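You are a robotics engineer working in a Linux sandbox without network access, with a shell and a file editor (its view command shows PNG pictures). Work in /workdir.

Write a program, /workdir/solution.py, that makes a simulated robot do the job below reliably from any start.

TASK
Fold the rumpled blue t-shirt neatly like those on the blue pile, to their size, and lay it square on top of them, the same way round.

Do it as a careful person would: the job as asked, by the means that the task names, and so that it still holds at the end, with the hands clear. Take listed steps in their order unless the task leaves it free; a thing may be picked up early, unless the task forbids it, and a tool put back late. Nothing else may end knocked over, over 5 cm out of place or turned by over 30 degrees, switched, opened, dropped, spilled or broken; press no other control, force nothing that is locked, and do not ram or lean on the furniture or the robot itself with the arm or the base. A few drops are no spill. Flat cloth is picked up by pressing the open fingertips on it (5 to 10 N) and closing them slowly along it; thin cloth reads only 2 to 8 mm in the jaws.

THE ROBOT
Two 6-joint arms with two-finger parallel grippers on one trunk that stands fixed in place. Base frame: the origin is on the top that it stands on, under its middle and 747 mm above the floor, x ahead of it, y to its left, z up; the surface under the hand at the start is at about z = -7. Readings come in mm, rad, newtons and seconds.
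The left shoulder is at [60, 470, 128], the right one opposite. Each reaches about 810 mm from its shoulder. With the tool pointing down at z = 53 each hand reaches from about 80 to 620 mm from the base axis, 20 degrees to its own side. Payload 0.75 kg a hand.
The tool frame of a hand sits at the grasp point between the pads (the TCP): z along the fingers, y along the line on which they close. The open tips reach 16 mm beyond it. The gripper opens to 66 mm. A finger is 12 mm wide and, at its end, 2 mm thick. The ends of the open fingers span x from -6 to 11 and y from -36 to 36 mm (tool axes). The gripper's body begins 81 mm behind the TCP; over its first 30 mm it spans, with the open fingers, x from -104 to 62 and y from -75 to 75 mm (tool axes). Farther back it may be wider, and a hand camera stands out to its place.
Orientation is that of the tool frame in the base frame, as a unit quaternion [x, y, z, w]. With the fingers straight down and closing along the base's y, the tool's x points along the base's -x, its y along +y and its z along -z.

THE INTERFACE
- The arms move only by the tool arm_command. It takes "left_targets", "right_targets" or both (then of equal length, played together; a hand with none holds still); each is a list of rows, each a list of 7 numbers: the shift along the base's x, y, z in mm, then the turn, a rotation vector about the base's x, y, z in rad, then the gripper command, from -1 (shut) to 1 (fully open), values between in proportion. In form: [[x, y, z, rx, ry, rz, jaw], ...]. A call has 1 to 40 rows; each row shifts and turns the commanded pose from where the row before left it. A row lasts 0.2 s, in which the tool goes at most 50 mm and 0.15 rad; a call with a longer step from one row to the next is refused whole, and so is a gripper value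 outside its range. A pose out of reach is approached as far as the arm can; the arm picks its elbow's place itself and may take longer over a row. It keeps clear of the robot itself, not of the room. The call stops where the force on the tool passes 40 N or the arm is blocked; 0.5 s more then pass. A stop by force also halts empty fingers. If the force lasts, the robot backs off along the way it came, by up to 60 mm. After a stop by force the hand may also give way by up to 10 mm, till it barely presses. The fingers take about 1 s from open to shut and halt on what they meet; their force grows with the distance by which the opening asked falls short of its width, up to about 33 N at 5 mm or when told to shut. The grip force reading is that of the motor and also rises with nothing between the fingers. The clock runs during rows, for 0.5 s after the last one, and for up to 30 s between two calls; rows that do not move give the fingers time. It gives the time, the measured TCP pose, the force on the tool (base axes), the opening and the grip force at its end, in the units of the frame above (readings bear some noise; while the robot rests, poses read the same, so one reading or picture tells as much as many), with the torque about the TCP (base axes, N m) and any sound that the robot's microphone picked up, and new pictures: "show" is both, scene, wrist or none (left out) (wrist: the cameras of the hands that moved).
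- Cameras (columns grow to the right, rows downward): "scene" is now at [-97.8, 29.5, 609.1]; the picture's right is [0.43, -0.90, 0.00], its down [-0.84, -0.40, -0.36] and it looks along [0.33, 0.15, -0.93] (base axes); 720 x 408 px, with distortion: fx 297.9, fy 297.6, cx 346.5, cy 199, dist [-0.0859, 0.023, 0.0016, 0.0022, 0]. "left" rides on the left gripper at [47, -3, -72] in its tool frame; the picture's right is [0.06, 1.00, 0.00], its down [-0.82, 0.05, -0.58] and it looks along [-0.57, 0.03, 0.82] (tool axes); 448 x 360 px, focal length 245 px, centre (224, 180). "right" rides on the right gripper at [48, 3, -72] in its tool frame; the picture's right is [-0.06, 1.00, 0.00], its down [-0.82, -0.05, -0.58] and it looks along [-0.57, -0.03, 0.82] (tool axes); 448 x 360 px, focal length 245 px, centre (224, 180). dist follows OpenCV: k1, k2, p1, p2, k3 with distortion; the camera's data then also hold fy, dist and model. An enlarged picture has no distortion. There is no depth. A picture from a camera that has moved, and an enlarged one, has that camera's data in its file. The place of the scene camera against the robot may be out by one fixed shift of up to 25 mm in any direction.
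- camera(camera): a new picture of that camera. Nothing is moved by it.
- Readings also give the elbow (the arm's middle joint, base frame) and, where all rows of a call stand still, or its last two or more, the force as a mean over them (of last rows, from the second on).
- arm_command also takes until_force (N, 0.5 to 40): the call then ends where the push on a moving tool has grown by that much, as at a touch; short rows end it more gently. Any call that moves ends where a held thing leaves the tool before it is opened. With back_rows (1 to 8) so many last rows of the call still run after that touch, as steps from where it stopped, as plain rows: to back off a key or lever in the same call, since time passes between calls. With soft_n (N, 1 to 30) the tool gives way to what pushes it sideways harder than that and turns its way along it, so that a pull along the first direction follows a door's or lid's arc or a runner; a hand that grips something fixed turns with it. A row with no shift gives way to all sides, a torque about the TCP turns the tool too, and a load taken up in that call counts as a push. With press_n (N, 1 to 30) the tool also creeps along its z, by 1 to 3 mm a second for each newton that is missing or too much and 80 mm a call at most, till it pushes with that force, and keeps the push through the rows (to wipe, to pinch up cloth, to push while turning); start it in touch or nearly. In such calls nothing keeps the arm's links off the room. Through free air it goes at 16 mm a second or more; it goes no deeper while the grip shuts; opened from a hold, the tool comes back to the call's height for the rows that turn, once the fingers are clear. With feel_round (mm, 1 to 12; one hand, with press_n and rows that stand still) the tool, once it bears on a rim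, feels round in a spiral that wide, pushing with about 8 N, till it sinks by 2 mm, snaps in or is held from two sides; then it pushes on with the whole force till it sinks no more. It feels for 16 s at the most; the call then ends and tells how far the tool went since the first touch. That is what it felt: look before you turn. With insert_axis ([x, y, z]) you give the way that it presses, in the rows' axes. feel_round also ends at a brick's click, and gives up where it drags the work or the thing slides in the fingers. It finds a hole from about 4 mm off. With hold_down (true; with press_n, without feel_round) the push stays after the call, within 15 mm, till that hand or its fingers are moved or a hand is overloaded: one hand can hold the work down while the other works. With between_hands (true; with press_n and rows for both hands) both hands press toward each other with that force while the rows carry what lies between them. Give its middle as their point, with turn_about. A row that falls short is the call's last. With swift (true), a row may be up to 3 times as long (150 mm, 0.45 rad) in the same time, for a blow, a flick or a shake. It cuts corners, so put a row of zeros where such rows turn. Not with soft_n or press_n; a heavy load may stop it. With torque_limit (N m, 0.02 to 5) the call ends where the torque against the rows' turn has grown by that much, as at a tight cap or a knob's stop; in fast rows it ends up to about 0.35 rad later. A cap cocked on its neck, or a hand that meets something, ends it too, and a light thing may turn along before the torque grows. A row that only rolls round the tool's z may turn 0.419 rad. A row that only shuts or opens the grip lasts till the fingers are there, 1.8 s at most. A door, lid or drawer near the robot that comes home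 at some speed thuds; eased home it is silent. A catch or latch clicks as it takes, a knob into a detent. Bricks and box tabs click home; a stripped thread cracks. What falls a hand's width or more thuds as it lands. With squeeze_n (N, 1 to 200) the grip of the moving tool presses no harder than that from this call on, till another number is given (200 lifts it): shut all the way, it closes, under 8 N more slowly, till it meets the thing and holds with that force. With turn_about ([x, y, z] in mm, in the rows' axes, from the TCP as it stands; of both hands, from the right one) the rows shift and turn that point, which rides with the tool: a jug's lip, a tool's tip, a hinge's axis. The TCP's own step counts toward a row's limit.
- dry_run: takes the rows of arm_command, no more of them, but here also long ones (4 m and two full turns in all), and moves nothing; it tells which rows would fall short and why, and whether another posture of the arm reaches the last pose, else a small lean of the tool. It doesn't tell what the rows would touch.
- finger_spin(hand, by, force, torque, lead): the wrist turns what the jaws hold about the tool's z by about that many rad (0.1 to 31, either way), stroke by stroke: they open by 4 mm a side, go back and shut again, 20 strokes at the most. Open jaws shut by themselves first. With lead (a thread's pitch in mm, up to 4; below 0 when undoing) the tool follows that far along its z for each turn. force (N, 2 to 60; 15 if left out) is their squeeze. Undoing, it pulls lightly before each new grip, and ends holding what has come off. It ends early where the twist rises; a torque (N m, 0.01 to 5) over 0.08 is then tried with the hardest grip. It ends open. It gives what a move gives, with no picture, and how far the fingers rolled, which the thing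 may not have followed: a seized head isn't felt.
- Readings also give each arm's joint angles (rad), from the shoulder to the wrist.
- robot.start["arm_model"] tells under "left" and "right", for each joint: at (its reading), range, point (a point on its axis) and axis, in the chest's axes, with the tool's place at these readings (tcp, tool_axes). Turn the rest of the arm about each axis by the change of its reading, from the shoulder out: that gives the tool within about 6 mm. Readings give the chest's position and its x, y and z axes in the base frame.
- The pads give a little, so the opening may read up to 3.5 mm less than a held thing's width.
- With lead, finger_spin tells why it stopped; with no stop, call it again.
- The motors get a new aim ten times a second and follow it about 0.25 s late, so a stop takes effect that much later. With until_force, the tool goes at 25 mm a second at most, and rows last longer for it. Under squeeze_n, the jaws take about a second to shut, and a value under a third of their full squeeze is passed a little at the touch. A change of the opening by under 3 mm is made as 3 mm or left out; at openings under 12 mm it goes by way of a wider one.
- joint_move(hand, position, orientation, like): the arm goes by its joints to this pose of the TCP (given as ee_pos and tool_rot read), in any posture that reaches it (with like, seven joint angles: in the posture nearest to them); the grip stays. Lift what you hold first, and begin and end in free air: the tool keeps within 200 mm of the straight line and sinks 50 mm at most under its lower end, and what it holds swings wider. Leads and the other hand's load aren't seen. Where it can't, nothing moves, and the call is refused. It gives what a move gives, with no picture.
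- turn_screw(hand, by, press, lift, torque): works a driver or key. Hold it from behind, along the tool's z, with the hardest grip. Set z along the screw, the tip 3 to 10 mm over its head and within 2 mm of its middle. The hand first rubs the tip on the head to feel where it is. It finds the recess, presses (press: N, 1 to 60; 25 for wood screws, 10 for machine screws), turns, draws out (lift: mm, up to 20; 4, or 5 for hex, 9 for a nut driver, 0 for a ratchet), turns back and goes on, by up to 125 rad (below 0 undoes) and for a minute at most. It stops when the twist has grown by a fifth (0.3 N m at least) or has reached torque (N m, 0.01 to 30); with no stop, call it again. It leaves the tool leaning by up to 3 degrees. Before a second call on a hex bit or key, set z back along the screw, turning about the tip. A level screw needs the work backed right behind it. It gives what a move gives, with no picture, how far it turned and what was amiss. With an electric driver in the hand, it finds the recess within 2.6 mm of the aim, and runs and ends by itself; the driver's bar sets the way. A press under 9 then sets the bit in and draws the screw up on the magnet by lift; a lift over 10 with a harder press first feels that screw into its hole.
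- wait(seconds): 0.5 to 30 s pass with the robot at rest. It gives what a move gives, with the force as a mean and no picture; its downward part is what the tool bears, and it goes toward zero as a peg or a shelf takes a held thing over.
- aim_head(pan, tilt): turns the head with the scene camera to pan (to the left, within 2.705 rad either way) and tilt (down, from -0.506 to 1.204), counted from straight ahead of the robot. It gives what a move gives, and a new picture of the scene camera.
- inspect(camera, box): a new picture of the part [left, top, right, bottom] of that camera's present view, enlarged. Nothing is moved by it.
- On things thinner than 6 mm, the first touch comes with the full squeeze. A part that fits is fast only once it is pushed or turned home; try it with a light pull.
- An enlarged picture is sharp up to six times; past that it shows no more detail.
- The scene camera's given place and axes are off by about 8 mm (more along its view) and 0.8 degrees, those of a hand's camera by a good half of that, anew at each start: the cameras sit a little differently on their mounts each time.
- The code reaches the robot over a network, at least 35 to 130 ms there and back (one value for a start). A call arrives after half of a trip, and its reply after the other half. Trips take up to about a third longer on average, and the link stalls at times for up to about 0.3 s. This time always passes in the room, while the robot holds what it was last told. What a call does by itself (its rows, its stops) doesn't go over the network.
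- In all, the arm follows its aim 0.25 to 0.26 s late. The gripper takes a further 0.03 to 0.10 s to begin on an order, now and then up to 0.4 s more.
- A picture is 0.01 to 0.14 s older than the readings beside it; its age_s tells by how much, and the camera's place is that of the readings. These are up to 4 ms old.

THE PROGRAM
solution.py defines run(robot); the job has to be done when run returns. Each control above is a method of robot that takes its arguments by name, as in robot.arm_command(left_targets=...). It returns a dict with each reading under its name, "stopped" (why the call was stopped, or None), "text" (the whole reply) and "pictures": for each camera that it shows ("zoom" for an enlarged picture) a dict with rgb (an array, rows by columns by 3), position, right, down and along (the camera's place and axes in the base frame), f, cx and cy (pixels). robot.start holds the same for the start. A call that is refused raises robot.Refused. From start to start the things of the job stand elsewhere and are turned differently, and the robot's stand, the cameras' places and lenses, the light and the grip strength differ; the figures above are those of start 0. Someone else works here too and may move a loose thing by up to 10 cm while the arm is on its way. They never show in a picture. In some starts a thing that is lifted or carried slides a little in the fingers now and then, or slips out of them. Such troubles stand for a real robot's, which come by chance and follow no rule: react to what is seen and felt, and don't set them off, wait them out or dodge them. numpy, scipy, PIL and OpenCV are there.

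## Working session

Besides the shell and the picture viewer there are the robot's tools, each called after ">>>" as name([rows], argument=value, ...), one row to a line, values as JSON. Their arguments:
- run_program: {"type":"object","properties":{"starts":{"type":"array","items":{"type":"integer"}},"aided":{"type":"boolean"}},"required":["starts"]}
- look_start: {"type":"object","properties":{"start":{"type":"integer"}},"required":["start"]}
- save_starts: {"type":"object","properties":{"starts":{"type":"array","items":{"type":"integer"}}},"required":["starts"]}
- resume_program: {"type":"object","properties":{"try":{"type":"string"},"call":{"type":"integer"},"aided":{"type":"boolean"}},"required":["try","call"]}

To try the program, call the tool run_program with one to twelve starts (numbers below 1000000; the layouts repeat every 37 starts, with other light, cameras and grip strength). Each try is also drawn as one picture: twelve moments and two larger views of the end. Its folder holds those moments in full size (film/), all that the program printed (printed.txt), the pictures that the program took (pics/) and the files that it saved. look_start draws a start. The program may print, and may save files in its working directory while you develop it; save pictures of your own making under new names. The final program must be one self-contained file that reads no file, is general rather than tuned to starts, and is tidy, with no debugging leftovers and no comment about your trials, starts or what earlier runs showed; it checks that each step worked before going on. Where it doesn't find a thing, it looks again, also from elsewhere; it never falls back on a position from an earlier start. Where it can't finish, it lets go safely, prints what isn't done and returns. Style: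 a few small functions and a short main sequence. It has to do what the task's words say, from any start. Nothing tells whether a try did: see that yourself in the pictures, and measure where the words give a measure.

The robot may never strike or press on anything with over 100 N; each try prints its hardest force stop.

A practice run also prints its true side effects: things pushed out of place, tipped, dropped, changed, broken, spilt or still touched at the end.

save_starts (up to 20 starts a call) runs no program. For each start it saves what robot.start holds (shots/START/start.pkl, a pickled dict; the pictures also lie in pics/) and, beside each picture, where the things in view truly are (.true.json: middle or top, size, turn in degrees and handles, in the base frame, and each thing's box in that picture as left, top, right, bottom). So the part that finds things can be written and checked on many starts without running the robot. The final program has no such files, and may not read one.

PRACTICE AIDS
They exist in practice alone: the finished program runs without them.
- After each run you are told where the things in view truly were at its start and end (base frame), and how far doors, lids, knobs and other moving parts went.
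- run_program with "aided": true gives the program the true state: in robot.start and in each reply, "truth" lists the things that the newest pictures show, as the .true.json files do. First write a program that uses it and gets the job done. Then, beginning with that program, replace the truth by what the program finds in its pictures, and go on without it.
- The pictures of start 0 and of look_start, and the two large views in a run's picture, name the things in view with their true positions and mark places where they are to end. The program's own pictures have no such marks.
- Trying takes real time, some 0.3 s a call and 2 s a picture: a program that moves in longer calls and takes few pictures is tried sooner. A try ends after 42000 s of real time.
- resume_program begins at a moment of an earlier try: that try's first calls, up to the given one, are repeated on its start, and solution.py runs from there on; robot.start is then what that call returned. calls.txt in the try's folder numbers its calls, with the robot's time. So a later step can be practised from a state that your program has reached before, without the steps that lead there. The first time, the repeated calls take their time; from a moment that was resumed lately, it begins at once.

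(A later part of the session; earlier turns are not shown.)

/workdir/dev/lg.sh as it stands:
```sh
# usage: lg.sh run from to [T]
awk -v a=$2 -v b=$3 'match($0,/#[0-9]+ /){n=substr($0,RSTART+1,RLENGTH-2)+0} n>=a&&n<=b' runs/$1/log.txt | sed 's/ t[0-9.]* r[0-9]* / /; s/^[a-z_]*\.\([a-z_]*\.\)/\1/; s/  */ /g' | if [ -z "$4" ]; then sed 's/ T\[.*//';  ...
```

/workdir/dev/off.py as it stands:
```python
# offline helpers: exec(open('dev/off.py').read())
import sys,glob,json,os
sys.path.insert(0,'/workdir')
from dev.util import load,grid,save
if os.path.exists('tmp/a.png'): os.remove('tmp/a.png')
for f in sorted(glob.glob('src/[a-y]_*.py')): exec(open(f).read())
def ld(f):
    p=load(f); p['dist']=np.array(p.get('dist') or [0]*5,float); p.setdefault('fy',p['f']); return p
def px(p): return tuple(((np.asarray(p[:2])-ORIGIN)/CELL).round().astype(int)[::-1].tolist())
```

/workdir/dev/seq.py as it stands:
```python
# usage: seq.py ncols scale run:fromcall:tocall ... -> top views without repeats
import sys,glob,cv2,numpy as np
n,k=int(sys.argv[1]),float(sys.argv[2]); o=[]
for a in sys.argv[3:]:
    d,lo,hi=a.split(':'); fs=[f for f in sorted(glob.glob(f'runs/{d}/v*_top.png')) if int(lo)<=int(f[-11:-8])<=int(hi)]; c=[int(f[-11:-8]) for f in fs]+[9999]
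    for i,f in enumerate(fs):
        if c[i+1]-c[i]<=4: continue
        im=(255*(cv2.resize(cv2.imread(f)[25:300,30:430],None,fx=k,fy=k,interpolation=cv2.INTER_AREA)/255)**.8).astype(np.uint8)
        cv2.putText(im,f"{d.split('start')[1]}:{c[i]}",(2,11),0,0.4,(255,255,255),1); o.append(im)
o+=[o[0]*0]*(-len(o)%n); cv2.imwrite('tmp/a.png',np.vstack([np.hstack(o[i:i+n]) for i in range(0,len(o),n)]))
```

```bash
cd /workdir; mkdir -p dev/v17; cp src/*.py dev/v17; python3 dev/brief.py '065_*' | sed 's/ emblem [^c]*c \[/ c[/; s/stopped in row//g'; grep -h FULL runs/065_start255/log.txt | cut -c1-700; python3 dev/res.py 280 '065_*'
```

```text
065:236 E456 .97x .85x .92x .97F .94T .95T .94 [169 420 0.92] [171 213 0.9] [[-8,-7],[-4,-12]]n18 PM209 tidy.stroke.shift [-3 -1 0 1] [[0,-4],[3,5]]n36 [[0,-4],[3,5]]n36 [ 5 -2 0] c[3,24] neck [111,36] mid/top 15.0 41.0 #212 t415 DONE;
065:238 E404 .97F .96T .97T .98 [164 426 0.9] [164 216 0.91] [[-11,1],[-23,-30]]n44 [[-5,1],[-16,-10]]n68 [[-3,2],[-12,-2]]n77 [[-3,2],[-12,-2]]n77 [ 2 2 -16] c[-5,-6] neck [83,77] mid/top 16.0 47.0 #147 t287 SETBACK the folded shirt is creased;
065:241 E336 .93F .94T .95T .97 [174 424 0.9] [182 218 0.89] PM126 stack.let_go.shift [ -6 -22 0 6] [[0,-4],[-5,26]]n37 [ 5 1 18] c[-11,13] neck [91,37] mid/top 14.0 39.0 #138 t269 SETBACK an arm did not get to its place;
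065:245 E364 .95F .96T .96T .97 [173 424 0.92] [177 214 0.9] [[-12,8],[-11,7]]n27 [[-12,8],[-10,7]]n28 [[-12,8],[-10,7]]n28 [-7 9 -2] c[-6,15] neck [78,28] mid/top 15.0 41.0 #140 t272 SETBACK the folded shirt is creased;
065:246 ME612 .81x .95x .97x .93x STOP#128  1 (left hand): .8x .98x .95x #199 t366 SETBACK an arm did not get to its place;
065:248 E416 .98F .96T .95T .96 [174 424 0.87] PM92 fold_half.move [-1 -3 0 -1] [179 225 0.89] [[-4,-13],[-4,-32]]n-18 [[4,-10],[6,-8]]n10 [[6,1],[5,-7]]n10 [[6,1],[5,-7]]n10 [11 1 -6] c[-2,2] neck [110,10] mid/top 13.0 36.0 #154 t301 DONE;
065:249 ME620 PM31 open_out.lay_out.move [ 1 6 0 -2] .97T .97T .98T .97 [168 424 0.93] [174 219 0.89] [[-12,15],[-15,28]]n40 [[-6,15],[-6,7]]n9 [[-8,-11],[-11,3]]n10 [[-10,-7],[-12,5]]n10 [[-10,-7],[-12,5]]n10 [-5 -5 0] c[-21,-7] neck [88,10] mid/top 14.0 36.0 #162 t311 DONE;
065:251 E468 .98x .97x PM78 change_hold.trail.move [-2 -6 0 -2] .95x .97F .94T .95T .96 [165 417 0.91] [170 212 0.9] [[-11,-21],[-7,-14]]n10 [[1,-18],[3,-1]]n28 [[-3,-4],[-1,0]]n27 [[-3,-5],[-1,1]]n27 [ 2 -3 2] c[4,2] neck [108,27] mid/top 15.0 37.0 #221 t433 DONE;
065:252 E460 .86x .9x PM79 change_hold.trail.move [-1 -6 0 -3] .94x STOP#98  1 (right hand): .76x .94x .92x STOP#172  1 (right hand): .99F #203 t372 SETBACK the shirt does not lie open;
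065:254 STOP#1  14 (left hand): #2 t5 SETBACK an arm did not get to its place; #6 t8 SETBACK an arm did not get to its place; #10 t11 SETBACK an arm did not get to its place; #14 t14 SETBACK an arm did not get to its place;
065:255 E356 .97F .96T .97T .98 [178 427 0.9] [182 222 0.89] [[-13,1],[-15,0]]n15 [[-7,2],[-5,1]]n19 [[-7,2],[-5,1]]n19 [-2 3 -4] c[-13,10] neck [98,19] mid/top 13.0 37.0 #144 t279 DONE;
065:258 E428 .97x .96T STOP#68  1 (right hand): STOP#73  1 (right hand): PM80 open_out.lay_out.move [ -8 -6 0 -12] .87x .96x .87x .98x STOP#188  1 (right hand): .92x STOP#211  1 (right hand): #217 t389 SETBACK the shirt does not lie open;
FULL {'name': 'rumpled blue t-shirt', 'centre': [130.0, 223.0, 67.0], 'corners': [[32.0, 305.0, 65.0], [23.0, 128.0, 71.0], [226.0, 136.0, 75.0], [223.0, 323.0, 64.0]], 'top_z': 91.0, 'own_corners': [[45.0, 206.0, 65.0], [36.0, 266.0, 60.0], [115.0, 184.0, 69.0], [109.0, 260.0, 60.0]], 'lies_open': 0.27, 'neck': [20.0, 206.0, 59.0]}
```

View /workdir/tmp/a.png

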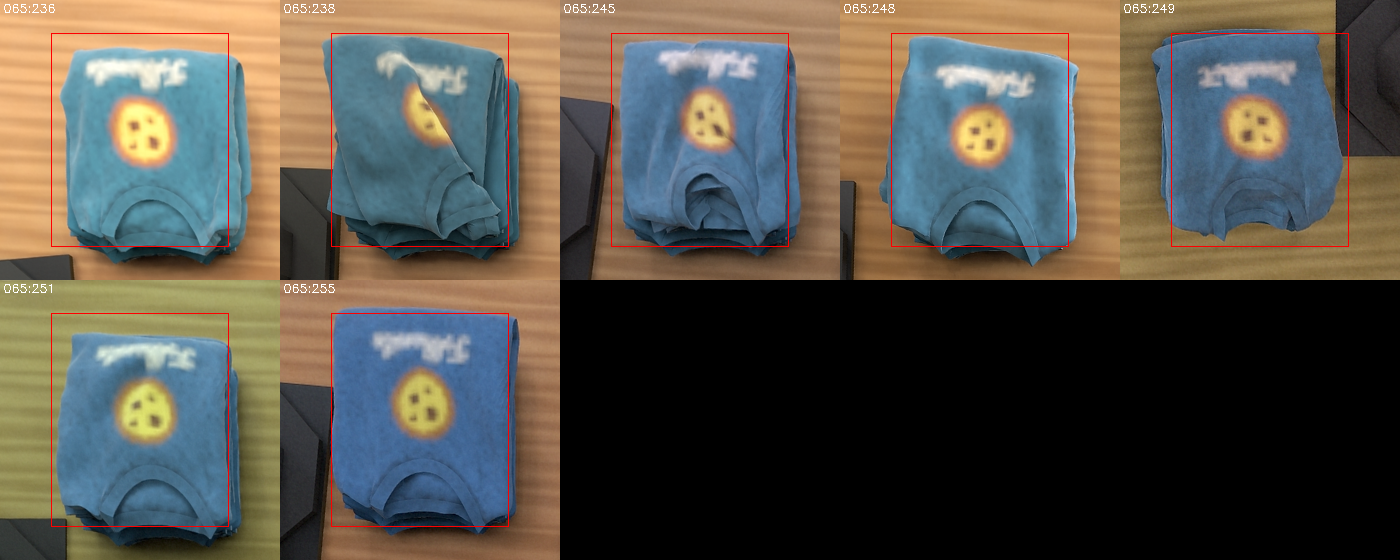

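```bash
cd /workdir; head -8 runs/065_start254/log.txt | sed 's/ T\[.*//' | cut -c1-250; for r in 246:124:130 252:95:99 252:169:173 258:65:75 258:185:189 258:208:212; do IFS=: read a b c <<< $r; bash dev/lg.sh 065_start$a $b $c | grep "grip" | sed 's/stopped in row.*limit//; s/ (t[h]* / /' | cut -c1-130; echo; done; python3 dev/seq.py 7 0.52 065_start246:10:200 065_start252:10:204 065_start258:10:218
```

```text
survey.park.move #1 t4.1 r2 stopped in row 14 (left hand): the arm was blocked; the commanded pose is now th |l [528,338,314] h-40 t11 F[5,-1,6] g39.9 |r [302,-480,239] h45 t1 F[1,-1,1] g39.9 
survey.park.move #2 t4.9 r3  |l [528,337,314] h-40 t11 F[6,-1,4] g39.9 |r [302,-480,239] h45 t1 F[1,0,1] g39.9 
SHORT 2 7 ['joint 3, 5 at its end (1 is at the shoulder); short by 40.0']
SETBACK an arm did not get to its place
survey.park.move #3 t5.7 r4  |l [528,337,314] h-40 t11 F[5,-1,4] g39.9 |r [304,-481,239] h45 t1 F[6,0,6] g39.9 
SHORT 3 10 ['joint 3, 5 at its end (1 is at the shoulder); short by 2.0']
survey.park.move #4 t6.5 r4  |l [528,337,314] h-40 t11 F[6,-1,5] g39.9 |r [304,-481,239] h45 t1 F[7,-1,5] g39.9 
SHORT 4 8 ['joint 3, 5 at its end (1 is at the shoulder); short by 34.0']
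touch.grip #127 |r [279,-274,-2] h-34 t3 F[-1,-2,29] g41.5
pinch.grip #128  at 51 N |r [278,-276,-2] h-34 t3 F[-1,-1,2] g28.6

touch.grip #97 |r [274,-272,-9] h124 t3 F[-2,-2,31] g42.1
pinch.grip #98  at 55 N |r [272,-273,-8] h124 t3 F[3,2,1] g35.4

touch.grip #171 |r [278,-320,-8] h119 t3 F[-3,-3,24] g40.7
pinch.grip #172  at 51 N |r [277,-321,-8] h119 t3 F[-2,-1,0] g38.0

touch.grip #67 |l [189,57,-1] h-73 t1 F[0,-1,15] g46.7 |r [268,-285,-3] h99 t0 F[-3,-2,30] g48.3
pinch.grip #68  at 63 N |l [192,58,-1] h-73 t1 F[0,5,0] g17.6 |r [259,-287,-4] h99 t2 F[-8,-3,9] g1.6
touch.grip #71 |r [271,-278,7] h99 t5 F[1,0,5] g55.9
touch.grip #72 |r [271,-277,-1] h99 t5 F[-3,-4,31] g56.7
pinch.grip #73  at 66 N |r [269,-278,-1] h99 t5 F[0,0,1] g53.7

touch.grip #187 |r [165,-170,-2] h154 t3 F[0,-4,31] g40.8
pinch.grip #188  at 53 N |r [163,-172,-2] h154 t3 F[0,-2,2] g31.3

touch.grip #210 |r [286,-270,-2] h124 t3 F[-3,-3,34] g41.9
pinch.grip #211  at 60 N |r [283,-271,-2] h125 t3 F[-2,-1,-1] g39.4
```

View /workdir/tmp/a.png

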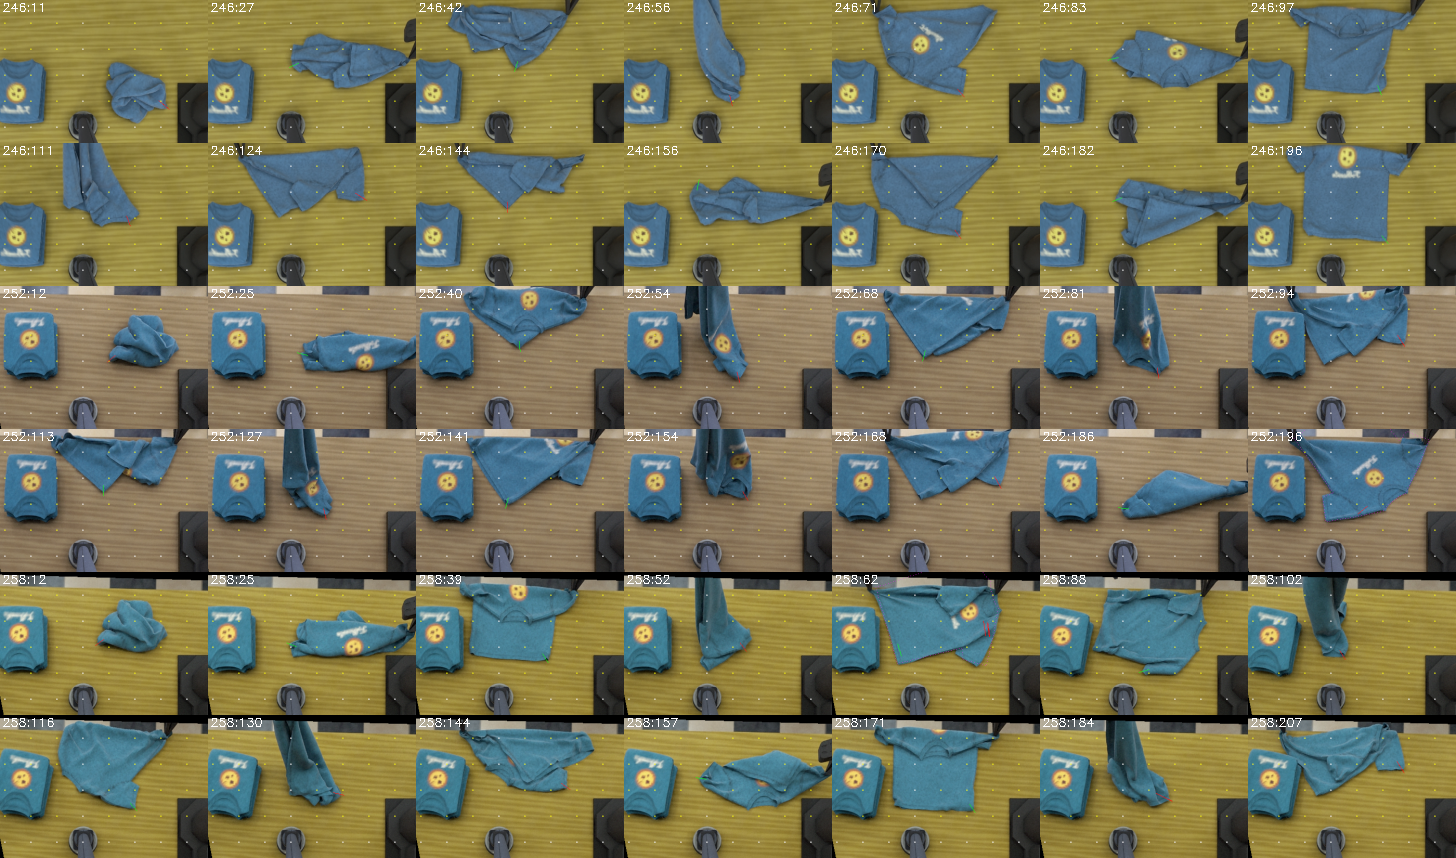

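```bash
cd /workdir && ls && wc -l src/*.py
```

```text
dev
pics
runs
shots
solution.py
src
start0
tmp
  205 src/a_vision.py
  295 src/b_rig.py
   95 src/c_survey.py
   47 src/c_z_pattern.py
  207 src/d_unfold.py
  243 src/e_fold.py
   27 src/z_main.py
 1119 total
```

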